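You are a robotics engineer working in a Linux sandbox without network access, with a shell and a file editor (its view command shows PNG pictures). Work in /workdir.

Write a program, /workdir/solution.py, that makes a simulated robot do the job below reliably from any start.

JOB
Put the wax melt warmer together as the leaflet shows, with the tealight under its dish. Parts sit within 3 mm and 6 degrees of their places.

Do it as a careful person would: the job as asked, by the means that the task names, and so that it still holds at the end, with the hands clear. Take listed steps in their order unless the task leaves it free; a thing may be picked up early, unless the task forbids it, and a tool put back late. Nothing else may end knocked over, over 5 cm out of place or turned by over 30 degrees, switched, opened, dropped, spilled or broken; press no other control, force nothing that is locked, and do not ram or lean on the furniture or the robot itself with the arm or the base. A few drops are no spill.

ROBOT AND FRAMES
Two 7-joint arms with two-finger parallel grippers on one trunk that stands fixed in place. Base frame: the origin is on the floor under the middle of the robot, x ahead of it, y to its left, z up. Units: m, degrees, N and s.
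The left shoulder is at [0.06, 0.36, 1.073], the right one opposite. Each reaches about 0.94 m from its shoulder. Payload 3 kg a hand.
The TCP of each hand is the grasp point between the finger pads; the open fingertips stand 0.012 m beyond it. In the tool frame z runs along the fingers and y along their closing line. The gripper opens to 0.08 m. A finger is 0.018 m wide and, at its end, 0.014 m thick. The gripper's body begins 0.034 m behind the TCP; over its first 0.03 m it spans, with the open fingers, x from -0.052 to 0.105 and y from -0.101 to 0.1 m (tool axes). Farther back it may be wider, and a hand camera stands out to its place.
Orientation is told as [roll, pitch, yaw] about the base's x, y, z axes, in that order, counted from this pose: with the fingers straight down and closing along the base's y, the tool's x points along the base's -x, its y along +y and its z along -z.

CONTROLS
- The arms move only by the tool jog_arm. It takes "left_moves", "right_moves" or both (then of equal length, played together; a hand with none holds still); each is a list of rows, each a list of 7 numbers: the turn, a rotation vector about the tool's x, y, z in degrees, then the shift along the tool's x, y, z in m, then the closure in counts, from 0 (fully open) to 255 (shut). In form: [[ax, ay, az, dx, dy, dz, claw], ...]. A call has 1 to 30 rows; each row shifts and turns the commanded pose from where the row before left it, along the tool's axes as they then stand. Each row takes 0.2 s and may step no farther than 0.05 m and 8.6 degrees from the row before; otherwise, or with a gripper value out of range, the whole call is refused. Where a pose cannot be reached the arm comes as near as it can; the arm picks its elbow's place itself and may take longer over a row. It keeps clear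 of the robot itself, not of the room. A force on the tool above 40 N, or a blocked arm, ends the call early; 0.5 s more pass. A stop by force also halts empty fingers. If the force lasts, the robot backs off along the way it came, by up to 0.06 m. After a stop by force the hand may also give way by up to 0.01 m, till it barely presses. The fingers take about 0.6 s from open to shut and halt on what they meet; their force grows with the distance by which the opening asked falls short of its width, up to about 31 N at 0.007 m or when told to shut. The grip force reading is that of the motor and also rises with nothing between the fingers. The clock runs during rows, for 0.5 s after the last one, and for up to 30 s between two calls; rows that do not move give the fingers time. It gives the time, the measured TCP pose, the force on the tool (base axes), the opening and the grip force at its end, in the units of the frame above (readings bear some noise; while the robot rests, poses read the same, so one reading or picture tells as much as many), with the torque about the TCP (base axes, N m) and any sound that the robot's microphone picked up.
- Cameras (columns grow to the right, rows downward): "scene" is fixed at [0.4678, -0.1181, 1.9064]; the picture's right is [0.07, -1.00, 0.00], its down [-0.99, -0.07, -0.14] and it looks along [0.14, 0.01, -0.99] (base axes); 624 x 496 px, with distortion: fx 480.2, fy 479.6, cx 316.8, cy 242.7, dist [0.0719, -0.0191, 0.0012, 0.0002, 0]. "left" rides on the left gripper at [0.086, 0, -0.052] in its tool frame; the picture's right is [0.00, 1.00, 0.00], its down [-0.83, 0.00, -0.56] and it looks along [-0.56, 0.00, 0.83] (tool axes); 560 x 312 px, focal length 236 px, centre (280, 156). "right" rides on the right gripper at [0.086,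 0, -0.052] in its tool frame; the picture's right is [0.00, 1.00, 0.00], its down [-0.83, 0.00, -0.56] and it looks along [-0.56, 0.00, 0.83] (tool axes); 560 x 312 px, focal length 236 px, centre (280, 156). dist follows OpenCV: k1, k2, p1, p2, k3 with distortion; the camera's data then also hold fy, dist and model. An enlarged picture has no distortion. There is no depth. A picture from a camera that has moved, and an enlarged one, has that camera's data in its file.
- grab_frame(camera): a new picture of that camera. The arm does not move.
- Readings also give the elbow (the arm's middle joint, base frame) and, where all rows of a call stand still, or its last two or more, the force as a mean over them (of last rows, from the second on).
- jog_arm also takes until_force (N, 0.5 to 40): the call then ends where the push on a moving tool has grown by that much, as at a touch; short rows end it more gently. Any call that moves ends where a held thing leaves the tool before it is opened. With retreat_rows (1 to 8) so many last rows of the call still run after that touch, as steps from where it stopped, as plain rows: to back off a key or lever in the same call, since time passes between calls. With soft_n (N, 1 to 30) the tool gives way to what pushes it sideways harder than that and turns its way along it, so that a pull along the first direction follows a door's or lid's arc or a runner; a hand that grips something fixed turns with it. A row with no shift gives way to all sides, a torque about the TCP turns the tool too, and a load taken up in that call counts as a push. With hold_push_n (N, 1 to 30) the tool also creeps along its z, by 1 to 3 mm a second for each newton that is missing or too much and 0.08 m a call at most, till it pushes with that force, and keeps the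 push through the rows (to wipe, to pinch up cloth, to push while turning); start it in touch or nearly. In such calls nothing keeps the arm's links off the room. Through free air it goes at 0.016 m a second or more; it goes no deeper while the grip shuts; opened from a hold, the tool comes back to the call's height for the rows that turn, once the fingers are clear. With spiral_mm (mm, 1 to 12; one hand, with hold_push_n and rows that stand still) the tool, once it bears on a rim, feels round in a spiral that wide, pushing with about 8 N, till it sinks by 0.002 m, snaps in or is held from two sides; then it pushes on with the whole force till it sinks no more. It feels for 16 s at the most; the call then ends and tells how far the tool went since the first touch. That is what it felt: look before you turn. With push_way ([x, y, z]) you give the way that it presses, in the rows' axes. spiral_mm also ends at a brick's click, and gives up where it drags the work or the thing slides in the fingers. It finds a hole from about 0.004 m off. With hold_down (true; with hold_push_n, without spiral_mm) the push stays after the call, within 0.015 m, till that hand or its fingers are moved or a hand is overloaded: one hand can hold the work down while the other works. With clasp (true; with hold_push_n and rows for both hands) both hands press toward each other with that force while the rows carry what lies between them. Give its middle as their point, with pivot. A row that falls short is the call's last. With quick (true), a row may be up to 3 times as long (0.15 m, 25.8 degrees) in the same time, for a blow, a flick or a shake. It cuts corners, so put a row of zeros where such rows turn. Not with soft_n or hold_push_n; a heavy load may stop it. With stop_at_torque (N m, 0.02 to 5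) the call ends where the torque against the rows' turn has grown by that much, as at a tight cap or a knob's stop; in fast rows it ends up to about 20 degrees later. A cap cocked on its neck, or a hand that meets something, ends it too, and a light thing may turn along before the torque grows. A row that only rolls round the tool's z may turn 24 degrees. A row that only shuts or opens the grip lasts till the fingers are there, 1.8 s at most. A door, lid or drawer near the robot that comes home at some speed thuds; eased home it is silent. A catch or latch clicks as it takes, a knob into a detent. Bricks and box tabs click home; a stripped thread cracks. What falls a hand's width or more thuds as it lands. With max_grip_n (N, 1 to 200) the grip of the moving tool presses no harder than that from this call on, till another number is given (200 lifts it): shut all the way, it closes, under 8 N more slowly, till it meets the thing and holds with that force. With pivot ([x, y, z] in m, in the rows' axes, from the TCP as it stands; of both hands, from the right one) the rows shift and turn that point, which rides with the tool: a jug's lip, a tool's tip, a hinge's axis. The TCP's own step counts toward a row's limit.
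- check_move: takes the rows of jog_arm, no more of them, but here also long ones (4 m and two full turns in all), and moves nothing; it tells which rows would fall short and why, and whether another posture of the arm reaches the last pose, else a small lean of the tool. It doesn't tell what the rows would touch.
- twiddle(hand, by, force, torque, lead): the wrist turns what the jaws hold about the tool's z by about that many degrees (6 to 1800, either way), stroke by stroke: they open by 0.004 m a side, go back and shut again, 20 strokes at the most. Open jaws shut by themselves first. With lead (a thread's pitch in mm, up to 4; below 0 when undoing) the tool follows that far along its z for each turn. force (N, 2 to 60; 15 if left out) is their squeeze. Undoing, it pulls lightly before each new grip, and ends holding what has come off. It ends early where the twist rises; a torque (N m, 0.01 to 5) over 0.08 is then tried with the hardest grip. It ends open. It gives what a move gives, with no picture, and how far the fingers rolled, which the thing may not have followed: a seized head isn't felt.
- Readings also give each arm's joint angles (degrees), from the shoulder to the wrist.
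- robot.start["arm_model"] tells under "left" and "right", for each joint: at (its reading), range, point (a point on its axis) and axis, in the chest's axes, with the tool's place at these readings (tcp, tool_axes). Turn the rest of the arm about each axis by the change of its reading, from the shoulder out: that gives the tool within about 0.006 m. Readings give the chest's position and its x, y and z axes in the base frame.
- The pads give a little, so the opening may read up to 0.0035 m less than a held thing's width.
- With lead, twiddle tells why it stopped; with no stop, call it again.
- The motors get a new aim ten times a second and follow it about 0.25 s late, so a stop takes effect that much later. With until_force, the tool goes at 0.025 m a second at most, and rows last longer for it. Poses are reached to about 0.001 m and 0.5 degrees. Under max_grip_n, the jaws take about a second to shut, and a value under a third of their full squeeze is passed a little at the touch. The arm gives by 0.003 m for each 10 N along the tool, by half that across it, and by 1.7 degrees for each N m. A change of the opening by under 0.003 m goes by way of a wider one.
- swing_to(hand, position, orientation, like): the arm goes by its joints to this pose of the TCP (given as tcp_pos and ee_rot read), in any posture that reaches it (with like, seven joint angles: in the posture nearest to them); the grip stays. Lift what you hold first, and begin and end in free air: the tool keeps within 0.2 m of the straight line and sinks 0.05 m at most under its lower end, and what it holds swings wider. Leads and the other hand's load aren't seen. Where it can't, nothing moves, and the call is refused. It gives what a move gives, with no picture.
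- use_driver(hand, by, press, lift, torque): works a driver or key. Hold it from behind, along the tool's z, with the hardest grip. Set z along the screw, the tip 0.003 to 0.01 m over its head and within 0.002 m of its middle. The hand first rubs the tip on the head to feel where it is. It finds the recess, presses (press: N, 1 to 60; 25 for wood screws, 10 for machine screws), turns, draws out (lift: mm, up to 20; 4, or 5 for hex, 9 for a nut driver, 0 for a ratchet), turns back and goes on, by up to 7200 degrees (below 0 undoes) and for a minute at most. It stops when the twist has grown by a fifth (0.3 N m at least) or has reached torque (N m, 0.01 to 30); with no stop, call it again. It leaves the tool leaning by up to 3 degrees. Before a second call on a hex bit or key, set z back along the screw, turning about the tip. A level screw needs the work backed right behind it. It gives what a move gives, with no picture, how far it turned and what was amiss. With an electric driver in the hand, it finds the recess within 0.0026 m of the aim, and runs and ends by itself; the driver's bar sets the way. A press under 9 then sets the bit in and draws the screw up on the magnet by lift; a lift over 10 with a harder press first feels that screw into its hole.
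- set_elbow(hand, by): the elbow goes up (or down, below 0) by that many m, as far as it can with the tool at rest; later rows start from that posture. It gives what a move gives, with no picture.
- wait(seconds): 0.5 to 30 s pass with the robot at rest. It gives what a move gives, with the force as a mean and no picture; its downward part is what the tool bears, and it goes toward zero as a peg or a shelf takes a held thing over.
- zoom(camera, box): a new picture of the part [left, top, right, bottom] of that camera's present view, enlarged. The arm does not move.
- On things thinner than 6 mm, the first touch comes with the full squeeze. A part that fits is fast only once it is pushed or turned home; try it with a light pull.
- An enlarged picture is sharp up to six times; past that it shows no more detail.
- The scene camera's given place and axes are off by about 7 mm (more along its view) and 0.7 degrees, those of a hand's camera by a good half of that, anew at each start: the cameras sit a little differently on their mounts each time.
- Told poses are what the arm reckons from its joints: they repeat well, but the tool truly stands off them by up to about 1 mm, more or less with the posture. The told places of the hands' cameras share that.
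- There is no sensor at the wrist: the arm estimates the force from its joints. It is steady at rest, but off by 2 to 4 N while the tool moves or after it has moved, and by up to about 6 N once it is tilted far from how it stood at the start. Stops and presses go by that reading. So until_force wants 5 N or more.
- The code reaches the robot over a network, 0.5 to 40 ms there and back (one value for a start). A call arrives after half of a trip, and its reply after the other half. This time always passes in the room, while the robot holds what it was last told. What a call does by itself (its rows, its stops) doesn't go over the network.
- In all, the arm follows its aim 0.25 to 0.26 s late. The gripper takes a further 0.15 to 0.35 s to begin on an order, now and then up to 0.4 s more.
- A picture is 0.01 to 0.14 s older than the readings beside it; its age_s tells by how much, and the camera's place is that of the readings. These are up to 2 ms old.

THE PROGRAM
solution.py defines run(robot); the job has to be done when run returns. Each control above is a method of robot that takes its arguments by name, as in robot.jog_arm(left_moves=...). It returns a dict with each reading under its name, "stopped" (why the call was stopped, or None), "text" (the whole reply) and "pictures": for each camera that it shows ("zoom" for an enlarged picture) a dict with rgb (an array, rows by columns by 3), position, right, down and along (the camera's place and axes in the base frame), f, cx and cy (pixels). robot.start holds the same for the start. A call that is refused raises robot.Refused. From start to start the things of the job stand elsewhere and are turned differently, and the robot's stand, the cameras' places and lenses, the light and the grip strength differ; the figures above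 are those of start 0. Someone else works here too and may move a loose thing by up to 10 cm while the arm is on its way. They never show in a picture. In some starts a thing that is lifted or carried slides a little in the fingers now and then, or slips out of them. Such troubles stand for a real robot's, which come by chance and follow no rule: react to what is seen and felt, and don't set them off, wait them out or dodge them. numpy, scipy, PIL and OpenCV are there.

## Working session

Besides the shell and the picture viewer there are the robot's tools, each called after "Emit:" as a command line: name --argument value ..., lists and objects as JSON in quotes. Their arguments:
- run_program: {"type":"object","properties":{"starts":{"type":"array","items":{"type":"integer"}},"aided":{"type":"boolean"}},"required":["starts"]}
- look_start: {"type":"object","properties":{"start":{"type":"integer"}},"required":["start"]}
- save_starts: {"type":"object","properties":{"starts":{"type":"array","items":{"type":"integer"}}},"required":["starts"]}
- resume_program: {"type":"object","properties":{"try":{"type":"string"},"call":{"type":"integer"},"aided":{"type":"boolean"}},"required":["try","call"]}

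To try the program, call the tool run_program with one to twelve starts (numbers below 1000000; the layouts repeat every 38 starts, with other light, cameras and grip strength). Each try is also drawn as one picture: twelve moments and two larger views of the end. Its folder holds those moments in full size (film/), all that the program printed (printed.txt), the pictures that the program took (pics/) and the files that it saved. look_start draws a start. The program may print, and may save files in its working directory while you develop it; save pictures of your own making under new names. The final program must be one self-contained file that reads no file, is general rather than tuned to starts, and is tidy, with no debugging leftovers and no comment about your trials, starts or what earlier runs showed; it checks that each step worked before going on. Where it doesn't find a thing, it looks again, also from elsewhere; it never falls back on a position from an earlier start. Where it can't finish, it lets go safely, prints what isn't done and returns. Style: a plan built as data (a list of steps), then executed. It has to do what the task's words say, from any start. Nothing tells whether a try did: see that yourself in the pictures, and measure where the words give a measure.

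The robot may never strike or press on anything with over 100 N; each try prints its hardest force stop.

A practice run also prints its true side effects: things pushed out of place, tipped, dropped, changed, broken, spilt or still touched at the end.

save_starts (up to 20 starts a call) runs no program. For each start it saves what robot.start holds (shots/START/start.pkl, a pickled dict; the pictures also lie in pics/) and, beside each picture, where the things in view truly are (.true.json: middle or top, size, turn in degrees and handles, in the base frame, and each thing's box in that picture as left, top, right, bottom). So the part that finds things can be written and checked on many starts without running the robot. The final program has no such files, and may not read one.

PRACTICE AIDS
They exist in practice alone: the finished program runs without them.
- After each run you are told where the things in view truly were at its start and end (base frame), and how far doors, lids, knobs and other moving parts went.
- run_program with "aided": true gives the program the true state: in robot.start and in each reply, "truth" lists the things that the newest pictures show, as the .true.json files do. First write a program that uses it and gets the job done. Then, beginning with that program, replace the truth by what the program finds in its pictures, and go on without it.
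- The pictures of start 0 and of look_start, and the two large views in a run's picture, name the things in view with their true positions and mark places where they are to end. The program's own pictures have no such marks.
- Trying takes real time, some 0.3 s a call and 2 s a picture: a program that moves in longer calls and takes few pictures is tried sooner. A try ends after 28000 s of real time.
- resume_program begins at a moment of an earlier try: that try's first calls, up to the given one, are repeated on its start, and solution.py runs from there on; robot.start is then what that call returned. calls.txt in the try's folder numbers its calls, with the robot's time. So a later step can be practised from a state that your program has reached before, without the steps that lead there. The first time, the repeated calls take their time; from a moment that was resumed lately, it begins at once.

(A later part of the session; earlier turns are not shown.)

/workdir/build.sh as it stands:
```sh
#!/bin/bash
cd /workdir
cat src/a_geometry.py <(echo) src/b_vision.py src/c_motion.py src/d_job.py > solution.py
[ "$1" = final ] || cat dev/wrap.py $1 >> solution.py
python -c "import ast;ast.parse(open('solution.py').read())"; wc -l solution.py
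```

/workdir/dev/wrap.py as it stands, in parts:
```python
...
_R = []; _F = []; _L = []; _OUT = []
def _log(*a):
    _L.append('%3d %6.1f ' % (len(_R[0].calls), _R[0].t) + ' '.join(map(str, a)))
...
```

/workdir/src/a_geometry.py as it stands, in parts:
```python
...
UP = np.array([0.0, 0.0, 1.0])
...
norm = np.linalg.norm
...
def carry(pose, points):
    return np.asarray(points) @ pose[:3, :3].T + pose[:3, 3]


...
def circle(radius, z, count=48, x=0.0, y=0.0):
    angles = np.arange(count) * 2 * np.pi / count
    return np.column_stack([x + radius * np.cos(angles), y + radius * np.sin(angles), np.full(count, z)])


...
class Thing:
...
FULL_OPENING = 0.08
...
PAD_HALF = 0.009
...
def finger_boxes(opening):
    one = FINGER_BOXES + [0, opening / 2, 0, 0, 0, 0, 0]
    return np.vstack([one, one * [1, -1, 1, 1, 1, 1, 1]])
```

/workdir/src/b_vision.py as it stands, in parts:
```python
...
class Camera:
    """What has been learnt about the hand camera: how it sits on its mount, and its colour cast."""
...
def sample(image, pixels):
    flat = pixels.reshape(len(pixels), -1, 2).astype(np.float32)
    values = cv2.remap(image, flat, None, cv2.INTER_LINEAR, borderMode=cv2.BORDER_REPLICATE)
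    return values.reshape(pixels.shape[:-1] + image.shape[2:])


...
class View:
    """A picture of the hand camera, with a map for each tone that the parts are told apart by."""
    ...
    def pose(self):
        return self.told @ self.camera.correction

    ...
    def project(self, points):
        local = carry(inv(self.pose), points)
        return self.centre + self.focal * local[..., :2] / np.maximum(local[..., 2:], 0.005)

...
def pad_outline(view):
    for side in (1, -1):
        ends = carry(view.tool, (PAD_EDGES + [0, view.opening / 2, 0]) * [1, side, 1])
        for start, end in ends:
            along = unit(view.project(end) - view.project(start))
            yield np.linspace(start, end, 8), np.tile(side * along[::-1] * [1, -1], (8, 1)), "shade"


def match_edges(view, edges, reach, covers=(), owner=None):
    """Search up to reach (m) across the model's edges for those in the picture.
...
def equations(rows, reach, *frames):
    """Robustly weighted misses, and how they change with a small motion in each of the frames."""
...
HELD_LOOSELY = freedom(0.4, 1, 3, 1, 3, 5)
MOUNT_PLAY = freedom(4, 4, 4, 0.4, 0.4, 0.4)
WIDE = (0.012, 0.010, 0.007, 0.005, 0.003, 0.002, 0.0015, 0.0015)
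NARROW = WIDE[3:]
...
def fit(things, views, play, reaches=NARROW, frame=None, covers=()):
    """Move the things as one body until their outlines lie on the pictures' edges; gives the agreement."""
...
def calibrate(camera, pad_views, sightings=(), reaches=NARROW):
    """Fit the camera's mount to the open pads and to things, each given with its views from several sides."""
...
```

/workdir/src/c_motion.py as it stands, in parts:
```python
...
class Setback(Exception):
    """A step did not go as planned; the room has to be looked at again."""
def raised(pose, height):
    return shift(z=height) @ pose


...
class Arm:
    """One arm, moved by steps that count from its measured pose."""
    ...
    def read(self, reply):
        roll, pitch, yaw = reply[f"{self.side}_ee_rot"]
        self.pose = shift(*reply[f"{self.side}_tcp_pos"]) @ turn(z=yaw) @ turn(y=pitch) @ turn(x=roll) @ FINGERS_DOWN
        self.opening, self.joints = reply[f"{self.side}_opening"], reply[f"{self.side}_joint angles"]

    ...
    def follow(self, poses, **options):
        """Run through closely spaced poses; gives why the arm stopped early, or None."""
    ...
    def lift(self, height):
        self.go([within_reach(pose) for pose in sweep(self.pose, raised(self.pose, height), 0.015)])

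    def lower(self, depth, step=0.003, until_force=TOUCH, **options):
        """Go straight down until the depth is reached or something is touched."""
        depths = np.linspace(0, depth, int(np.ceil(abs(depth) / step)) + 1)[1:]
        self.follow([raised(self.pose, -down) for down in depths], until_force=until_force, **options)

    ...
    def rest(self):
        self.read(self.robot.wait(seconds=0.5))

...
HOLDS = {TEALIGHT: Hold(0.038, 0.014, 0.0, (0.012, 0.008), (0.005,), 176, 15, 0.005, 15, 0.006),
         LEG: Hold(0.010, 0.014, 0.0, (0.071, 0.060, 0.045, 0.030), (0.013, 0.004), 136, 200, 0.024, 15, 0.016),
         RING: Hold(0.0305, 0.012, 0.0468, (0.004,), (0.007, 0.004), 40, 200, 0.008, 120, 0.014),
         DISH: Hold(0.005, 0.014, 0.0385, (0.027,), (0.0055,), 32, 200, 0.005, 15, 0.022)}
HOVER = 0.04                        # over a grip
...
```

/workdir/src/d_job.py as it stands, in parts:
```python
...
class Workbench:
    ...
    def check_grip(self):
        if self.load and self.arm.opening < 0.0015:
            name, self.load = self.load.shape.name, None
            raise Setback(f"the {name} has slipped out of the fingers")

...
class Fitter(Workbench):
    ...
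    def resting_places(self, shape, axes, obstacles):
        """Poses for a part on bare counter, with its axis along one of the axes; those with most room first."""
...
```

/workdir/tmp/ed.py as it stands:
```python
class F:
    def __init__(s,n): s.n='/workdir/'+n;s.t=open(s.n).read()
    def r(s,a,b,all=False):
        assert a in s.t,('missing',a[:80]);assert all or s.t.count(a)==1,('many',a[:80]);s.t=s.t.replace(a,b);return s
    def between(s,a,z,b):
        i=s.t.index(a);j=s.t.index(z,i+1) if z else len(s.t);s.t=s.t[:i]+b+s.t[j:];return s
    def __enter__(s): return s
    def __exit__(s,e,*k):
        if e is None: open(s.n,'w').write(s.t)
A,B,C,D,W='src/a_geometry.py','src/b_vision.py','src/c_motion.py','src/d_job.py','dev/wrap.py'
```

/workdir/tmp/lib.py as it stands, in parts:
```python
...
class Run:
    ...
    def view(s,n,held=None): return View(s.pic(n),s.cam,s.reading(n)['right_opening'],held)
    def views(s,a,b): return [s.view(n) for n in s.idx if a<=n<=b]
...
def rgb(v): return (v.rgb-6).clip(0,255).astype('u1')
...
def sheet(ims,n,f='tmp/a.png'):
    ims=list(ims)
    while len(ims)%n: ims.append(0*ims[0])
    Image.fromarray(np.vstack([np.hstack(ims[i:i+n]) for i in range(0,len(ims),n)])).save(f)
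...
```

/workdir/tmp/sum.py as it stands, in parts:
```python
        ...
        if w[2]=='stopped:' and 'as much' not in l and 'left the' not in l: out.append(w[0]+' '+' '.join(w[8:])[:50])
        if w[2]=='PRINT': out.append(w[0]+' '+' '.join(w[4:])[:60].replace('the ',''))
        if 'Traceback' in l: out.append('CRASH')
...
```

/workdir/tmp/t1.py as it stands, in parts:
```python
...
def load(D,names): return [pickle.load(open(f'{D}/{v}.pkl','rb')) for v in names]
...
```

```bash
cd /workdir && tmp/lg 019_start109 "calibrate|survey" 420 | head -2; tmp/lg 019_start114 "examine|choose|pick|lower|measure|stopped" 150 | awk '$1>195 && $1<325'; cat > tmp/x.py <<'E'
from lib import *
r=Run('019_start109');r.cam.offset=np.zeros(6)
V=[r.view(n) for n in r.idx[:5]];N=[r.view(n) for n in r.idx[5:8]]
calibrate(r.cam,V,reaches=WIDE);P(r.cam.offset[:3]*1e3,np.degrees(r.cam.offset[3:]),r.cam.cast*100)
v=V[0];im=rgb(v).copy()
rows=match_edges(v,pad_outline(v),.0015,None)
c=cv2.resize((255*(im[200:312,140:420]/255)**.6).astype('u1'),None,fx=4,fy=4,interpolation=cv2.INTER_CUBIC)
for (u,w),mm in zip(v.project(rows[:,:3]),rows[:,6]): cv2.circle(c,(int((u+.5-140)*4),int((w+.5-200)*4)),2,(255,0,255) if np.isnan(mm) else (0,255,0),-1)
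Image.fromarray(np.vstack([np.hstack([im,rgb(N[1])]),c])).save('tmp/a.png')
E
python tmp/x.py
```

```text
 25 67.0 calibrate [-4.02 -5.70 0.61] [-0.501 0.332 -2.186] base@[700 -261 925] t0.0/0 e[4.7 -7.7 4.4] y2.0 | b0.23 b0.08 b0.08 b0.89
 25 67.0 survey base@[700 -261 925] t0.0/0 e[4.7 -7.7 4.4] y2.0; dish@[678 -471 948] t7.7/0 e[3. -21.9 21.7]; ring@[738 -59 923] t177.3/0 e[-7.7 -14.2 -5.3] y52.3; tealight@[570 -437 939] t5.0/0 e[-2.6 -23.7 18.3]; leg@[557 -174 971] t3.1/0 e[-10.2 -18.2 7.2]; leg@[572 -225 963] t4.6/0 e[4. -19. -1.2] | t0.28 t0.36 t0.29 t0.28 t0.25 t0.37 t0.36 t0.29 l0.57 l0.25 l0.50 l0.30 l0.23 l0.45
200 287.9 examine ring@[721 -18 927] t0.2/0 e[0.1 -0.4 -0.8] y0.2 | r0.76 r0.76 r0.75 r0.76
201 287.9 choose [757.9 -47.3 932.4] yaw52 tilt0 s0.679 -> [637.5 -313.6 1010.3] yaw-8 tilt0 s0.512 | 
210 298.4 lower [757.6 -47.8 935.9] yaw52 tilt0 s0.680 | 
210 298.4 pick ring@[721 -18 927] t0.2/0 e[0.1 -0.5 -0.8] y0.2 off[-0.3 -0.4 3.5] open 0.0417 | r0.80
243 354.7 examine ring@[721 -18 927] t0.2/0 e[0.1 -0.4 -0.7] y0.1 | r0.76 r0.77 r0.77 r0.77
244 354.7 choose [758.3 -46.8 932.4] yaw53 tilt0 s0.680 -> [637.8 -313.6 1010. ] yaw-7 tilt0 s0.512 | 
253 366.7 lower [758.7 -46.5 935.9] yaw53 tilt0 s0.682 | 
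253 366.7 pick ring@[721 -18 927] t0.2/0 e[0.1 -0.2 -0.7] y0.1 off[0.4 0.1 3.5] open 0.0417 | r0.80
300 456.2 examine ring@[721 -18 928] t0.1/0 e[-0. -0.3 -0.3] y0.2 | r0.77 r0.77 r0.74 r0.81
301 456.2 choose [678.6 1.5 932.6] yaw65 tilt0 s0.632 -> [639.5 -220.6 1010. ] yaw5 tilt0 s0.528 | 
310 468.4 lower [678.9 1.6 932.7] yaw65 tilt0 s0.632 | 
314 472.2 pick ring@[721 -18 928] t0.1/0 e[-0.2 -0.3 -0.3] y0.2 off[0.6 -0.1 0.3] open 0.0296 | r0.87 r0.86
315 476.1 stopped: stopped in row 12 (right hand): the held thing left the tool; the commanded pose is now th [0.6777, 0.002, 1.0229] [-0.8, 0.6, 0.0]
315 476.1 PRINT Setback: stopped in row 12 (right hand): the held thing left the tool; the commanded pose is now the measured one
320 497.7 lower [684. -409.8 922. ] yaw65 tilt0 s0.540 foot [180.7 -20.9 3.8] | 
[-2.  -3.8 -1.8] [ 0.  -1.4 -3.4] [-0.8  4.2]
```

View /workdir/tmp/a.png

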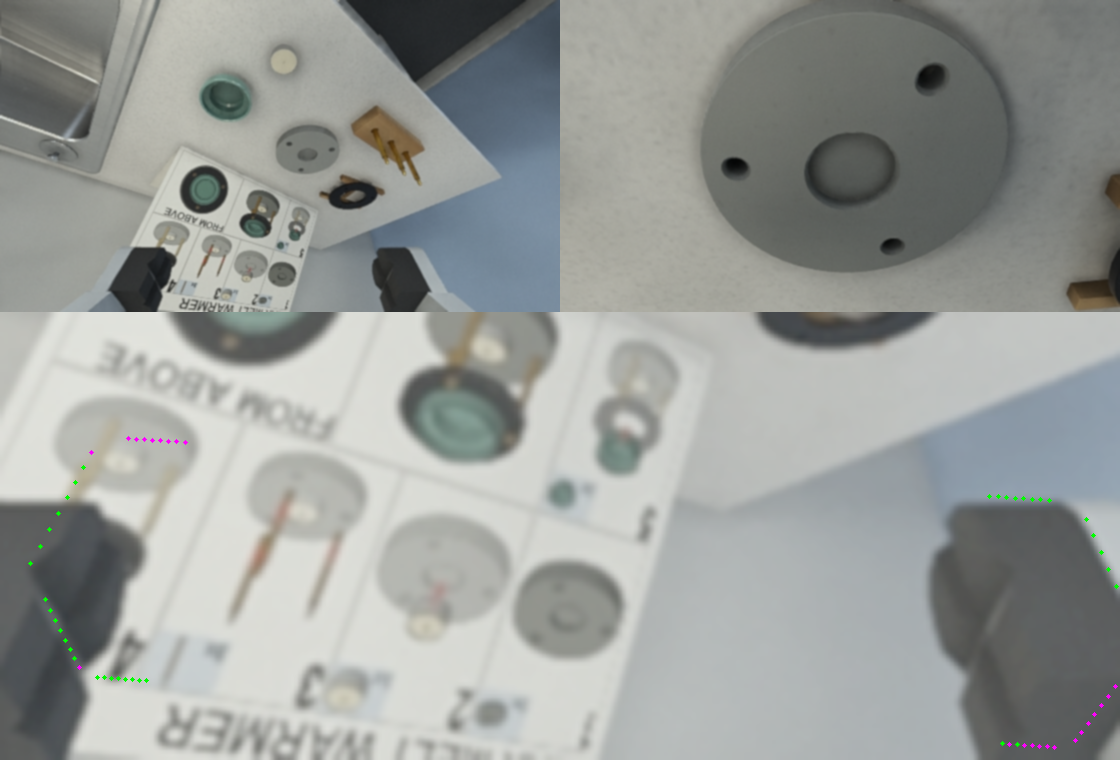

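```bash
cd /workdir && cat > tmp/e.py <<'E'
from ed import *
with F(B) as f:
    f.r('''def calibrate(camera''','''def find_pads(camera, views):
    """A first calibration: shift the camera on its mount to where all the pictures show the dark pads."""
    camera.offset, view = np.zeros(6), views[0]
    shade = np.min([view.tones["shade"] for view in views], 0)
    points, normals, _ = map(np.vstack, zip(*pad_outline(view)))
    shifts = np.mgrid[-15:16, -15:16, -16:17:2].reshape(3, -1).T / 1000
    pixels = view.project(points - (shifts @ view.pose[:3, :3].T)[:, None])
    contrast = sample(shade, pixels - 2 * normals) - sample(shade, pixels + 2 * normals)
    camera.offset[:3] = shifts[np.clip(contrast, -1, 3).sum(1).argmax()]
    calibrate(camera, views, reaches=NARROW[1:])


def calibrate(camera''')
    f.r('''            miss, slope = equations(match_edges(view, pad_outline(view), reach, None), reach, view.pose)
''','''            close = min(reach, 0.003)
            miss, slope = equations(match_edges(view, pad_outline(view), close, None), close, view.pose)
''')
with F(C) as f:
    f.r('''something is touched."""''','''something is touched; gives why it stopped, or None."""''')
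    f.r("        self.follow([raised(self.pose, -down)","        return self.follow([raised(self.pose, -down)")
with F(D) as f:
    f.r('''            self.camera.offset = np.zeros(6)
            calibrate(self.camera, views, reaches=WIDE)
''','''            find_pads(self.camera, views)
''')
    f.r('''        self.wood = np.empty((0, 3))
''','''        self.wood = np.empty((0, 3))
        self.bumps = []             # where the fingertips met something that the pictures did not show
''')
    f.r("points = [self.wood] + [","points = [self.wood, *self.bumps] + [")
    f.between("        self.arm.lower(HOVER, 0.005)","        if fit([Thing(part.shape","""        if self.arm.lower(HOVER, 0.005):
            if self.arm.pose[2, 3] - (part.pose @ grasp)[2, 3] > 0.0045:
                self.bumps.append(carry(self.arm.pose, finger_boxes(self.arm.opening)[::3, :3] + UP * PAD_HALF))
                raise Setback(f"the fingers met something on their way to the {name}")
            self.arm.lift(0.0007)
""")
    f.r("""        self.loose.remove(part)
""","""        self.loose.remove(part)
        self.bumps = []
""")
    f.r('''        shape = self.load.shape
        places = self.resting_places(shape, [UP''','''        self.check_grip()
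        shape = self.load.shape
        places = self.resting_places(shape, [UP''')
    f.r('''        self.arm.rest()
        self.check_grip()
''','''        self.check_grip()
''',True)
    f.r('''            self.arm.rest()
            self.check_grip()
''','''            self.check_grip()
''')
    f.r('''    def check_grip(self):
''','''    def check_grip(self):
        """Let the arm come to rest, and feel whether the load is still there."""
        self.arm.rest()
''')
E
python tmp/e.py; ./build.sh; cat > tmp/x.py <<'E'
from lib import *
O=[]
for D in sorted(glob.glob('runs/01[089]_*')):
    r=Run(D);old=r.cam.offset.copy()
    V=[r.view(n) for n in r.idx[:5]];t=time.time();find_pads(r.cam,V);t=time.time()-t
    m=np.vstack([match_edges(v,pad_outline(v),.0015,None) for v in V])[:,6]
    d=r.cam.offset-old;O.append(np.r_[d[:3]*1e3,np.degrees(d[3:]),np.mean(abs(m)<.0006)*100])
    if '109' in D: P(r.cam.offset[:3]*1e3,np.degrees(r.cam.offset[3:]),O.pop()[-1],t)
O=np.array(O);P(abs(O).max(0),O[:,-1].min())
O=[]
for f in sorted(glob.glob('shots/*/start.pkl')):
    s=pickle.load(open(f,'rb'))
    for side in('left','right'):
        c=Camera();v=View(s['pictures'][side],c,s[side+'_opening']);find_pads(c,[v])
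        m=match_edges(v,pad_outline(v),.0015,None)[:,6];O.append(np.r_[c.offset[:3]*1e3,np.degrees(c.offset[3:]),np.mean(abs(m)<.0006)*100])
O=np.array(O);P(len(O),O.std(0),abs(O).max(0),np.sort(O[:,-1])[:8])
E
python tmp/x.py; tmp/lg 019_start108 "examine|pick" 120 | sed -n 3,6p;  tmp/lg 019_start114 "measure_load|foot" 190 | awk '$1>170 && $1<190'; tmp/lg 019_start114 "examine" 120 | awk '$1>320'
```

```text
1582 solution.py
[ 3.3 -2.8  8.9] [ 0.3 -0.1 -0.1] 71.875 0.16806459426879883
[  0.7   0.6   0.3   0.3   0.3   0.2 100. ] 96.25
76 [2.3 2.2 5.3 0.1 0.1 0.2 5.8] [  6.7   6.   13.6   0.2   0.3   0.7 100. ] [54.7 87.5 87.5 87.5 90.6 93.8 95.3 95.3]
 78 112.8 examine leg@[566 -92 964] t0.1/0 e[0.8 -0.8 -0.4] | l1.00 l1.00 l0.99 l0.78 l0.99 l0.53 l0.54 l0.59 l0.62 l0.5
 92 134.6 pick leg@[566 -92 964] t0.1/0 e[0.9 -0.8 -0.4] off[0.1 0.2 0.6] open 0.0092 | l0.98 l1.00
140 216.9 examine leg@[567 -92 964] t0.0/0 e[0.7 -1. -0.4] | l1.00 l0.99 l1.00 l0.75 l0.99 l0.55 l0.56 l0.60 l0.59 l0.60
154 231.1 pick leg@[566 -92 964] t0.0/0 e[0.4 -0.9 -0.4] off[-0.3 0.2 1. ] open 0.0092 | l0.95 l1.00
176 248.8 measure_load leg@[533 -26 994] t0.9/1 e[-0.1 -0.4 -0.7] slid [0.7 0.1 32.5] TRUE slid [0.5 0.3 32.8 -9. ] | l0.57 l0.55 l0.58 l0.66 l0.63 l0.93 l0.86
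179 255.7 measure_load leg@[666 -222 1015] t0.2/0 e[-0.1 -0.2 -0.5] slid [-0.1 0.3 1.3] TRUE slid [0.5 0.5 34.3 -8.7] | l0.95 l1.00 l1.00 l0.90 l0.82 l0.72 l0.60
183 263.1 lower [668. -223.1 1023.3] yaw14 tilt1 s0.556 foot [-24.4 43.9 6.1] | 
369 592.1 examine ring@[725 -21 927] t0.2/0 e[-0.9 -0.5 -0.9] y-0.2 | r0.77 r0.77 r0.72 r0.82
433 712.5 examine ring@[723 -22 927] t0.3/0 e[-0.7 0.2 -0.7] y-0.2 | r0.78 r0.78 r0.73 r0.83
475 770.1 examine dish@[581 -438 925] t0.6/0 e[-0.1 0. -1.1] | d0.84 d0.57 d0.84 d0.88 d0.81
```

```bash
cd /workdir && sed -i 's/np.mgrid\[-15:16, -15:16, -16:17:2\]/np.mgrid[-12:13, -12:13, -22:23]/; s/MOUNT_PLAY = freedom(4, 4, 4,/MOUNT_PLAY = freedom(4, 4, 8,/' src/b_vision.py && ./build.sh && cat > tmp/x.py <<'E'
from lib import *
def show(v):
    im=rgb(v);rows=match_edges(v,pad_outline(v),.0015,None)
    c=cv2.resize((255*(im[222:312,100:460]/255)**.6).astype('u1'),None,fx=3,fy=3,interpolation=cv2.INTER_CUBIC)
    for (u,w),mm in zip(v.project(rows[:,:3]),rows[:,6]): cv2.circle(c,(int((u+.5-100)*3),int((w+.5-222)*3)),2,(255,0,255) if np.isnan(mm) else (0,255,0) if abs(mm)<.0006 else (255,0,0),-1)
    return c
r=Run('019_start109');V=[r.view(n) for n in r.idx[:5]];find_pads(r.cam,V);ims=[show(V[0])]
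for f in sorted(glob.glob('shots/*/start.pkl')):
    s=pickle.load(open(f,'rb'))
    for side in('left','right'):
        c=Camera();v=View(s['pictures'][side],c,s[side+'_opening']);find_pads(c,[v])
        m=match_edges(v,pad_outline(v),.0015,None)[:,6]
        if np.mean(abs(m)<.0006)<.8: ims.append(show(v));P(f,side,c.offset[:3]*1e3)
sheet(ims,1)
E
python tmp/x.py
```

```text
1582 solution.py
shots/17/start.pkl left [-3.1 -5.6  9.8]
```

View /workdir/tmp/a.png

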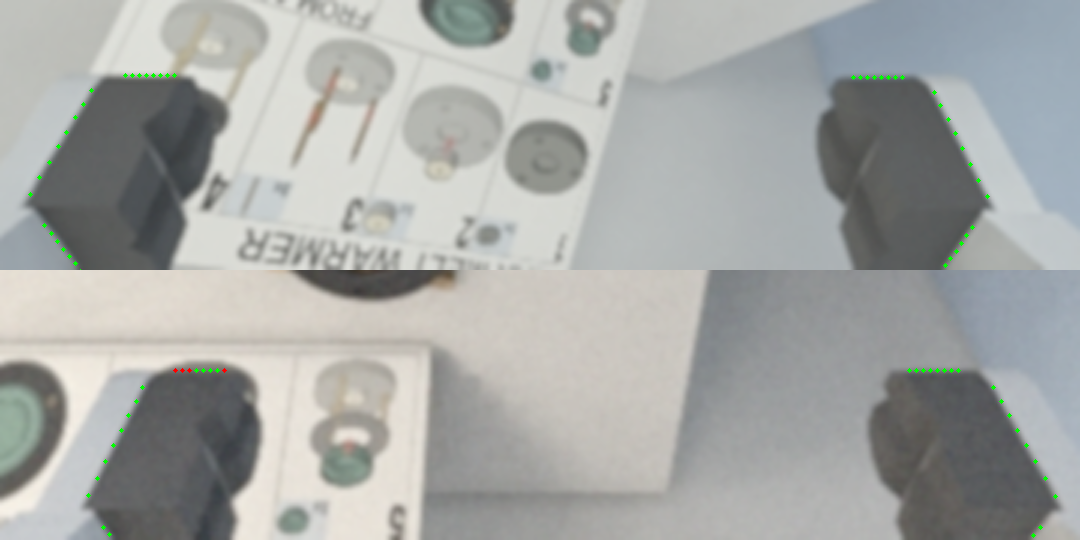

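```bash
cd /workdir && cat > tmp/e.py <<'E'
from ed import *
with F(B) as f:
    f.r('''            yield np.linspace(start, end, 8), np.tile(side * along[::-1] * [1, -1], (8, 1)), "shade"
''','''            points = np.linspace(start, end, 8)
            points = points[view.project(points)[:, 1] < len(view.rgb) - 3]
            yield points, np.tile(side * along[::-1] * [1, -1], (len(points), 1)), "shade"
''')
E
python tmp/e.py; cat > dev/drop.py <<'E'

# practice only: let parts fall in mid-carry
_follow = Arm.follow; _DROP = {}
def _f(s, poses, **o):
    F = _F and _F[0]
    if F and F.load and s.side == 'right' and norm((poses[-1] - s.pose)[:2, 3]) > 0.05:
        key = id(F)
        if key not in _DROP:
            g = np.random.default_rng(int(abs(_R[0].start['right_tcp_pos'][0] + _R[0].start['pictures']['right']['f']) * 1e4))
            _DROP[key] = (g, set(_WHICH(g)))
        g, todo = _DROP[key]
        if len(F.seated) in todo:
            todo.remove(len(F.seated)); k = int(g.uniform(0.0, 0.7) * len(poses))
            rows = s.rows(poses)[:k + 2] + [[0.0] * 7 for _ in range(3)]
            for row in rows[k:]: row[6] = int(255 * (1 - (HOLDS[F.load.shape].width + 0.008) / FULL_OPENING))
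            s.robot.jog_arm(right_moves=rows[-30:]); _log('INJECT drop', F.load.shape.name, k, len(poses))
            s.read(s.robot.jog_arm(right_moves=[[0.0] * 6 + [255]]))
            return 'dropped'
    return _follow(s, poses, **o)
Arm.follow = _f
_WHICH = lambda g: [int(g.integers(1, 4))]
E
./build.sh dev/drop.py; sed -i "s/out.append(w\[0\]+' '+' '.join(w\[4:\])\[:60\].replace('the ',''))/out.append(w[0]+' '+' '.join(w[4:]).replace('the ','').replace('brass ','').replace('carrier ','').replace('melt ','').replace('warmer ','').replace(' out of fingers','')[:45]) if 'left the tool' not in l and 'dropped' not in l and not('Not done' in l and 'done:' in out[-1]) else 0/" tmp/sum.py
```

```text
1605 solution.py
```

Emit:
run_program --starts '[109,119,120,121,122,123,124,125]' --aided true

```text
start 109: the program ran to its end; ended at 875 s after 517 calls; force stops 0; side effects: none; picture: runs/020_start109/film.png
truly, at the start (base frame, m): warmer base middle [0.695, -0.253, 0.921], turned 177.0 degrees; white tealight middle [0.573, -0.413, 0.921], turned -176.0 degrees; brass leg middle [0.567, -0.106, 0.964], turned -89.0 degrees; brass leg middle [0.567, -0.156, 0.964], turned -89.0 degrees; brass leg middle [0.568, -0.206, 0.964], turned -89.0 degrees; carrier ring middle [0.746, -0.045, 0.928], turned -81.0 degrees; melt dish middle [0.675, -0.449, 0.926], turned 90.0 degrees; leg rack middle [0.567, -0.156, 0.923], turned -89.0 degrees; ring rest middle [0.746, -0.045, 0.917], turned -81.0 degrees
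truly, at the end (base frame, m): warmer base middle [0.695, -0.253, 0.921], turned 177.0 degrees; white tealight middle [0.695, -0.253, 0.937], turned -163.0 degrees; brass leg middle [0.603, -0.335, 0.915], turned -32.0 degrees; brass leg middle [0.74, -0.23, 0.966], turned -135.0 degrees; brass leg middle [0.693, -0.303, 0.966], turned -148.0 degrees; carrier ring middle [0.746, -0.045, 0.928], turned -81.0 degrees; melt dish middle [0.675, -0.449, 0.926], turned 90.0 degrees; leg rack middle [0.566, -0.156, 0.923], turned -90.0 degrees
truly, parts that move: sink unit cupboard door turns from 0 (shut) to 94 (open) degrees: 0 at the start, 0 to 0 on the way, 0 at the end
Setback: dropped | brass leg has slipped out of the fingers | fingers met something on their way to the brass leg | brass leg cann

start 119: the program ran to its end; ended at 923 s after 550 calls; force stops 0; side effects: none; picture: runs/020_start119/film.png
truly, at the start (base frame, m): warmer base middle [0.69, -0.242, 0.921], turned 46.0 degrees; white tealight middle [0.555, -0.227, 0.921], turned -44.0 degrees; brass leg middle [0.551, 0.029, 0.964], turned -93.0 degrees; brass leg middle [0.549, -0.021, 0.964], turned -93.0 degrees; brass leg middle [0.546, -0.071, 0.964], turned -93.0 degrees; carrier ring middle [0.716, -0.024, 0.928], turned -78.0 degrees; melt dish middle [0.67, -0.448, 0.926], turned 12.0 degrees; leg rack middle [0.549, -0.021, 0.923], turned -93.0 degrees; ring rest middle [0.716, -0.024, 0.917], turned -78.0 degrees
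truly, at the end (base frame, m): warmer base middle [0.69, -0.242, 0.921], turned 46.0 degrees; white tealight middle [0.689, -0.242, 0.937], turned -59.0 degrees; brass leg middle [0.575, -0.22, 0.915], turned -180.0 degrees; brass leg middle [0.738, -0.228, 0.966], turned -133.0 degrees; brass leg middle [0.678, -0.29, 0.966], turned -128.0 degrees; carrier ring middle [0.716, -0.024, 0.928], turned -78.0 degrees; melt dish middle [0.67, -0.448, 0.926], turned 12.0 degrees; leg rack middle [0.548, -0.021, 0.923], turned -93.0 degrees
truly, parts that move: sink unit cupboard door turns from 0 (shut) to 94 (open) degrees: 0 at the start, 0 to 0 on the way, 0 at the end
Setback: dropped | brass leg has slipped out of the fingers | hand cannot get at the brass leg | hand cannot get at the brass leg

start 120: the program ran to its end; ended at 606 s after 397 calls; force stops 0; side effects: none; picture: runs/020_start120/film.png
truly, at the start (base frame, m): warmer base middle [0.753, -0.245, 0.921], turned -105.0 degrees; white tealight middle [0.68, -0.524, 0.921], turned 49.0 degrees; brass leg middle [0.682, 0.056, 0.964], turned -92.0 degrees; brass leg middle [0.68, 0.006, 0.964], turned -92.0 degrees; brass leg middle [0.678, -0.044, 0.964], turned -92.0 degrees; carrier ring middle [0.839, -0.064, 0.928], turned -91.0 degrees; melt dish middle [0.826, -0.436, 0.926], turned 116.0 degrees; leg rack middle [0.68, 0.006, 0.923], turned -92.0 degrees
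truly, at the end (base frame, m): warmer base middle [0.753, -0.245, 0.921], turned -105.0 degrees; white tealight middle [0.754, -0.245, 0.937], turned 71.0 degrees; brass leg middle [0.74, -0.196, 0.966], turned -104.0 degrees; brass leg middle [0.802, -0.257, 0.966], turned -135.0 degrees; brass leg middle [0.718, -0.28, 0.966], turned -136.0 degrees; carrier ring middle [0.754, -0.244, 1.006], turned -105.0 degrees; melt dish middle [0.753, -0.245, 1.01], turned 142.0 degrees
tealight is no longer where it was | Setback: dropped | brass leg has slipped out of the fingers

start 121: the program ran to its end; ended at 756 s after 487 calls; force stops 1, the hardest at 40 N; side effects: none; picture: runs/020_start121/film.png
truly, at the start (base frame, m): warmer base middle [0.656, -0.297, 0.921], turned -109.0 degrees; white tealight middle [0.574, -0.495, 0.921], turned -93.0 degrees; brass leg middle [0.543, -0.018, 0.964], turned -74.0 degrees; brass leg middle [0.557, -0.066, 0.964], turned -74.0 degrees; brass leg middle [0.571, -0.114, 0.964], turned -74.0 degrees; carrier ring middle [0.723, -0.089, 0.928], turned -92.0 degrees; melt dish middle [0.702, -0.463, 0.926], turned 129.0 degrees; leg rack middle [0.557, -0.066, 0.923], turned -74.0 degrees; ring rest middle [0.723, -0.089, 0.917], turned -92.0 degrees
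truly, at the end (base frame, m): warmer base middle [0.656, -0.297, 0.921], turned -109.0 degrees; white tealight middle [0.655, -0.297, 0.937], turned -74.0 degrees; brass leg middle [0.646, -0.248, 0.966], turned 65.0 degrees; brass leg middle [0.618, -0.33, 0.966], turned -129.0 degrees; brass leg middle [0.703, -0.313, 0.966], turned -126.0 degrees; carrier ring middle [0.656, -0.297, 1.006], turned -109.0 degrees; melt dish middle [0.656, -0.297, 1.01], turned 145.0 degrees; leg rack middle [0.557, -0.066, 0.923], turned -73.0 degrees
truly, parts that move: sink unit cupboard door turns from 0 (shut) to 94 (open) degrees: 0 at the start, 0 to 0 on the way, 0 at the end
tealight is no longer where it was | Setback: dropped | brass leg has slipped out of the fingers | Setback: stopped in row 6 (righ

start 122: the program ran to its end; ended at 524 s after 356 calls; force stops 0; side effects: none; picture: runs/020_start122/film.png
truly, at the start (base frame, m): warmer base middle [0.832, -0.27, 0.921], turned 75.0 degrees; white tealight middle [0.633, -0.262, 0.921], turned 132.0 degrees; brass leg middle [0.653, -0.051, 0.964], turned -90.0 degrees; brass leg middle [0.653, -0.101, 0.964], turned -90.0 degrees; brass leg middle [0.653, -0.151, 0.964], turned -90.0 degrees; carrier ring middle [0.78, -0.088, 0.928], turned -76.0 degrees; melt dish middle [0.696, -0.453, 0.926], turned -1.0 degrees; leg rack middle [0.653, -0.101, 0.923], turned -90.0 degrees; ring rest middle [0.78, -0.088, 0.917], turned -76.0 degrees
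truly, at the end (base frame, m): warmer base middle [0.832, -0.27, 0.921], turned 75.0 degrees; white tealight middle [0.832, -0.271, 0.937], turned 130.0 degrees; brass leg middle [0.784, -0.257, 0.966], turned -103.0 degrees; brass leg middle [0.868, -0.235, 0.966], turned -106.0 degrees; brass leg middle [0.844, -0.318, 0.966], turned -138.0 degrees; carrier ring middle [0.832, -0.27, 1.006], turned -45.0 degrees; melt dish middle [0.831, -0.27, 1.01], turned -26.0 degrees; leg rack middle [0.653, -0.101, 0.923], turned -90.0 degrees
truly, parts that move: sink unit cupboard door turns from 0 (shut) to 94 (open) degrees: 0 at the start, 0 to 0 on the way, 0 at the end
Setback: dropped | brass leg has slipped out of the fingers

start 123: the program ran to its end; ended at 951 s after 542 calls; force stops 0; side effects: none; picture: runs/020_start123/film.png
truly, at the start (base frame, m): warmer base middle [0.826, -0.228, 0.921], turned -93.0 degrees; white tealight middle [0.679, -0.315, 0.921], turned 69.0 degrees; brass leg middle [0.7, -0.048, 0.964], turned -84.0 degrees; brass leg middle [0.704, -0.098, 0.964], turned -84.0 degrees; brass leg middle [0.709, -0.148, 0.964], turned -84.0 degrees; carrier ring middle [0.873, -0.039, 0.928], turned -94.0 degrees; melt dish middle [0.816, -0.422, 0.926], turned 3.0 degrees; leg rack middle [0.704, -0.098, 0.923], turned -84.0 degrees
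truly, at the end (base frame, m): warmer base middle [0.826, -0.228, 0.921], turned -93.0 degrees; white tealight middle [0.826, -0.228, 0.937], turned 80.0 degrees; brass leg middle [0.799, -0.27, 0.966], turned -100.0 degrees; brass leg middle [0.876, -0.231, 0.966], turned -101.0 degrees; brass leg middle [0.907, -0.282, 0.915], turned 144.0 degrees; carrier ring middle [0.873, -0.039, 0.928], turned -94.0 degrees; melt dish middle [0.816, -0.422, 0.926], turned 3.0 degrees
Setback: dropped | brass leg has slipped out of the fingers | hand cannot get at the brass leg | Setback: no brass leg is to be se

start 124: the program ran to its end; ended at 568 s after 380 calls; force stops 0; side effects: none; picture: runs/020_start124/film.png
truly, at the start (base frame, m): warmer base middle [0.839, -0.316, 0.921], turned 11.0 degrees; white tealight middle [0.655, -0.263, 0.921], turned 14.0 degrees; brass leg middle [0.681, 0.014, 0.964], turned -88.0 degrees; brass leg middle [0.683, -0.036, 0.964], turned -88.0 degrees; brass leg middle [0.684, -0.086, 0.964], turned -88.0 degrees; carrier ring middle [0.839, -0.037, 0.928], turned -62.0 degrees; melt dish middle [0.69, -0.39, 0.926], turned 18.0 degrees; leg rack middle [0.683, -0.036, 0.923], turned -88.0 degrees
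truly, at the end (base frame, m): warmer base middle [0.839, -0.316, 0.921], turned 11.0 degrees; white tealight middle [0.839, -0.315, 0.937], turned -1.0 degrees; brass leg middle [0.83, -0.267, 0.966], turned -106.0 degrees; brass leg middle [0.802, -0.349, 0.966], turned -142.0 degrees; brass leg middle [0.887, -0.332, 0.966], turned -120.0 degrees; carrier ring middle [0.84, -0.316, 1.006], turned -109.0 degrees; melt dish middle [0.84, -0.316, 1.01], turned 76.0 degrees
truly, parts that move: sink unit cupboard door turns from 0 (shut) to 94 (open) degrees: 0 at the start, 0 to 0 on the way, 0 at the end
Setback: dropped | brass leg has slipped out of the fingers | melt dish is no longer where it was

start 125: the program ran to its end; ended at 791 s after 495 calls; force stops 0; side effects: none; picture: runs/020_start125/film.png
truly, at the start (base frame, m): warmer base middle [0.613, -0.295, 0.921], turned -15.0 degrees; white tealight middle [0.745, -0.363, 0.921], turned -150.0 degrees; brass leg middle [0.574, -0.005, 0.964], turned -107.0 degrees; brass leg middle [0.56, -0.053, 0.964], turned -107.0 degrees; brass leg middle [0.545, -0.1, 0.964], turned -107.0 degrees; carrier ring middle [0.707, -0.071, 0.928], turned -70.0 degrees; melt dish middle [0.765, -0.484, 0.926], turned 173.0 degrees; leg rack middle [0.56, -0.053, 0.923], turned -107.0 degrees; ring rest middle [0.707, -0.071, 0.917], turned -70.0 degrees
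truly, at the end (base frame, m): warmer base middle [0.613, -0.295, 0.921], turned -15.0 degrees; white tealight middle [0.613, -0.295, 0.937], turned -125.0 degrees; brass leg middle [0.565, -0.308, 0.966], turned -139.0 degrees; brass leg middle [0.649, -0.33, 0.966], turned -135.0 degrees; brass leg middle [0.626, -0.247, 0.966], turned -87.0 degrees; carrier ring middle [0.614, -0.295, 1.006], turned -134.0 degrees; melt dish middle [0.614, -0.294, 1.01], turned -168.0 degrees; leg rack middle [0.56, -0.053, 0.923], turned -107.0 degrees
truly, parts that move: sink unit cupboard door turns from 0 (shut) to 94 (open) degrees: 0 at the start, 0 to 0 on the way, 0 at the end
tealight is no longer where it was | Setback: stopped in row 9 (right hand): the held thing left the tool;  | brass leg has slippe
```

```bash
cd /workdir && python tmp/sum.py 020
```

```text
020_start109 875.5 185 leg has slipped; 237 fingers met something on their way to leg; 323 leg cannot be set down as it is held; 377 leg cannot be set down as it is held; 430 hand cannot get at leg; 470 hand cannot get at leg; 515 hand cannot get at leg; 517 done: stand third leg in base; 125 leg lowers 15.4,15.4,6.
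020_start119 922.6 175 leg has slipped; 220 hand cannot get at leg; 260 hand cannot get at leg; 303 hand cannot get at leg; 451 leg does not go into its place; 537 leg cannot be set down as it is held; 550 done: stand third leg in base; 389 leg lowers 19.9,19.3,20.3,19.6,15.8,14.6,25.8,25.5,15.5,14.9,3.7
020_start120 600.2 43 moved tealight; 43 tealight is no longer where it was; 147 leg has slipped
020_start121 749.9 43 moved tealight; 43 tealight is no longer where it was; 224 leg has slipped; 315 hand): the force on the tool passed its limit at 4; 315 stopped in row 6 (right hand): force on tool ; 319 SLID leg 15; 416 moved rest; 178 leg lowers 19.4,5.4
020_start122 517.3 95 leg has slipped; 153 leg lowers 16.3,16.3,6.2; 243 leg lowers 19.6,6.3
020_start123 950.9 95 leg has slipped; 230 hand cannot get at leg; 252 no leg is to be seen; 294 hand cannot get at leg; 337 hand cannot get at leg; 377 hand cannot get at leg; 417 hand cannot get at leg; 460 hand cannot get at leg; 500 hand cannot get at leg; 540 hand cannot get at leg; 542 done: stand third leg in base
020_start124 561.8 95 leg has slipped; 307 moved dish; 307 dish is no longer where it was
020_start125 786.2 1 hand): the arm was blocked; the commanded pose is ; 43 moved tealight; 43 tealight is no longer where it was; 138 leg has slipped; 197 SLID leg 12; 200 leg has slipped; 428 SLID ring 5; 262 leg lowers 19.4,5.7; 310 leg lowers 20.,6.
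```

```bash
cd /workdir && cat > tmp/x.py <<'E'
from lib import *
r=Run('020_start125')
for k in('left_tcp_pos','left_joint angles','right_tcp_pos','right_ee_rot','left_ft_force','right_ft_force','left_elbow'):P(k,r.start[k],r.calls[0][2][k])
P(r.calls[0][2]['stopped'],len(r.calls[0][1]['left_moves']))
L=[];Rr=[];J=[]
for D in glob.glob('runs/0[12][0-9]_*/calls.pkl'):
    s,c=pickle.load(open(D,'rb'));L.append(s['left_tcp_pos']);Rr.append(s['right_tcp_pos']);J.append(c[0][2]['left_joint angles'])
for X in(L,Rr):P(np.min(X,0)*1e3,np.max(X,0)*1e3)
P(np.min(J,0),np.max(J,0))
E
python tmp/x.py; tmp/lg 020_start121 "examine|choose|pick|lower|measure|stopp|stopover" 130 | awk '$1>230 && $1<335'; for s in 109 122; do tmp/lg 020_start$s "measure|foot|examine" 150 | awk '$1>110 && $1<180' | grep -B3 -A4 -m1 " 1[56]\.[34]\]"; done
```

```text
left_tcp_pos [0.5258, 0.066, 1.1906] [0.3672, 0.3477, 1.2669]
left_joint angles [29.1, -2.2, 3.0, 103.6, 0.1, 78.7, 32.2] [16.6, -44.1, -8.7, 128.5, -6.0, 95.1, 9.6]
right_tcp_pos [0.3932, -0.4289, 1.2463] [0.3932, -0.4291, 1.2463]
right_ee_rot [0.0, 0.0, 0.0] [0.0, 0.0, 0.0]
left_ft_force [0.0, 0.0, 0.0] [-0.3, 0.3, 0.9]
right_ft_force [0.0, 0.0, 0.0] [-0.2, 0.0, 0.2]
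left_elbow [0.119, 0.3219, 1.392] [-0.091, 0.418, 1.357]
stopped in row 13 (left hand): the arm was blocked; the commanded pose is now the measured one 13
[ 333.3  -27.3 1157. ] [ 630.8  489.  1262.9]
[ 378.8 -488.2 1155.9] [ 546.  -337.9 1262.7]
[-16.7 -47.9 -18.  128.  -13.3  95.1  -8.9] [ 31.3 -44.1   9.8 128.7   7.   98.2  17. ]
269 409.4 examine leg@[630 -174 915] t90.0/90 e[0.6 -0.3 -0.2] | l0.69 l0.63 l0.71 l0.58 l0.78 l0.94 l0.82 l0.81 l0.72 l0.76 l0.94
269 409.4 choose None | 
270 409.4 choose [636.1 -194.6 923.6] yaw-72 tilt6 s0.514 -> [587.3 -193. 924.1] yaw30 tilt6 s0.448 | 
270 409.4 stopover True | 
277 425.1 lower [635.6 -194.8 923.5] yaw-72 tilt6 s0.514 | 
281 428.2 pick leg@[629 -174 915] t90.0/90 e[0.5 -0.5 -0.2] off[-0.3 -0.1 0.1] open 0.0087 | l0.95 l0.89
284 431.7 measure_load leg@[629 -175 979] t90.0/90 e[0.3 0.1 -0.4] slid [0. 0. 0.] TRUE slid [-0.6 0. -0.1 -0. ] | l0.67 l0.52 l0.
286 441.5 lower [588.3 -192.8 923.8] yaw30 tilt6 s0.449 foot [-145. 21.6 4.3] | 
297 456.6 examine leg@[569 -202 915] t89.8/90 e[0.3 0.7 -0.2] | l0.98 l0.98 l0.98 l0.75 l0.67 l0.66 l0.60 l0.78 l0.51 l0.79 l0.98 
298 456.6 choose [587.4 -191.8 925.9] yaw30 tilt34 s0.597 -> [636.2 -244.2 987.4] yaw-17 tilt56 s0.379 | 
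304 466.6 lower [587.3 -191.5 925.3] yaw30 tilt34 s0.597 | 
308 469.8 pick leg@[569 -202 915] t89.8/90 e[0.4 0.8 -0.2] off[-0.1 0.2 -0.4] open 0.0088 | l1.00 l1.00
311 475.3 measure_load leg@[569 -203 1035] t89.7/90 e[0.9 0.1 -0.2] slid [0. 0. 0.] TRUE slid [0.1 0.9 0. -0. ] | l0.99 l0.78 l0.6
314 483.2 measure_load leg@[646 -247 1019] t0.3/1 e[-0.5 -0.2 0.6] slid [0. 0.2 -0. ] TRUE slid [-0.4 1. 0.4 29.8] | l0.97 l0.53 l
315 489.9 stopped: stopped in row 6 (right hand): the force on the tool passed its limit at 40 N (the reading [0.635, -0.2439, 0.9
315 489.9 PRINT Setback: stopped in row 6 (right hand): the force on the tool passed its limit at 40 N (the readings are from afte
319 494.5 measure_load leg@[645 -247 1033] t2.9/4 e[-1. -0.4 -9.1] slid [-4. 0.2 -2.5] TRUE slid [-12.4 1.1 -7.5 27.6] | l0.48 l0.
322 506.9 lower [567.4 -520.3 926.6] yaw-90 tilt35 s0.494 foot [-29.8 -177.3 5.6] | 
114 168.3 examine leg@[568 -156 963] t0.2/0 e[1. -0. -0.6] | l1.00 l1.00 l1.00 l0.78 l1.00 l0.53 l0.55 l0.59 l0.65 l0.60 l1.00 l1.00 l1.00
128 186.0 measure_load leg@[568 -156 1021] t3.2/0 e[1.2 1.3 -6.5] slid [-1.6 -0.5 5.6] TRUE slid [0. -1.1 -0.3 0.1] | l0.96 l0.96 l1.00 l0.94 l0.84 l0
131 191.4 measure_load leg@[741 -230 1018] t0.2/3 e[1.7 0.4 -6.7] slid [-0. -0.2 -0. ] TRUE slid [0.3 -1.7 -0.3 0.4] | l1.00 l1.00 l0.96 l0.82 l0.72 l
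135 198.0 lower [740.7 -229.4 1005.2] yaw11 tilt4 s0.635 foot [50. 0.3 15.4] | 
136 199.7 lower [741. -229. 1005.2] yaw11 tilt3 s0.634 foot [50.7 0.6 15.4] | 
141 204.2 measure_load leg@[737 -230 1025] t0.4/4 e[-3. -1.2 -0.2] slid [0. 0. 0.] TRUE slid [-0.5 -1. -0.5 0.4] | l1.00 l1.00 l1.00 l0.94 l0.74 l0.42
144 207.2 measure_load leg@[740 -230 1018] t0.4/4 e[-2.2 -0. -0.6] slid [0.1 0.3 0. ] TRUE slid [0.7 -1.6 -0.9 0.4] | l1.00 l1.00 l1.00 l0.92 l0.74 l0
148 214.8 lower [744. -229. 989.2] yaw11 tilt3 s0.632 foot [49.7 -0.3 6. ] | 
139 220.4 examine leg@[815 -292 982] t0.1/0 e[0.4 0. -0.3] | l1.00 l1.00 l1.00 l0.86 l1.00 l0.78 l0.78 l0.93 l0.58 l0.92 l1.00 l1.00 l1.00
156 238.6 measure_load leg@[816 -292 1029] t0.2/0 e[0.6 0.4 -0.9] slid [0. 0. 0.] TRUE slid [-0.1 0. -0.6 0. ] | l0.94 l0.92 l0.98 l0.94 l0.75 l0.43 l
159 241.8 measure_load leg@[846 -318 1013] t3.2/0 e[2.2 0.6 -5.5] slid [-0.7 0.3 5.3] TRUE slid [0. -0.1 -0.1 0.2] | l0.91 l0.94 l0.98 l0.92 l0.75 l0.
163 248.1 lower [844.2 -317.5 1006.6] yaw-2 tilt6 s0.690 foot [-24.6 -43.5 16.3] | 
164 250.0 lower [844.2 -317.7 1006.6] yaw-2 tilt6 s0.690 foot [-24.8 -43.6 16.3] | 
169 254.6 measure_load leg@[841 -318 1025] t0.4/3 e[-2.2 0.3 0.3] slid [0. 0. 0.] TRUE slid [0.1 0.4 0.1 0.1] | l1.00 l1.00 l0.94 l0.92 l0.80 l0.40 l0
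172 257.6 measure_load leg@[844 -318 1018] t0.2/3 e[-2.7 -0.1 -0.2] slid [0. -0.1 0. ] TRUE slid [-0.4 0.7 -0.3 0.5] | l1.00 l1.00 l0.96 l0.90 l0.80 l
176 265.1 lower [848. -318.1 990.8] yaw-3 tilt6 s0.691 foot [-25.2 -43.3 6.2] | 
```

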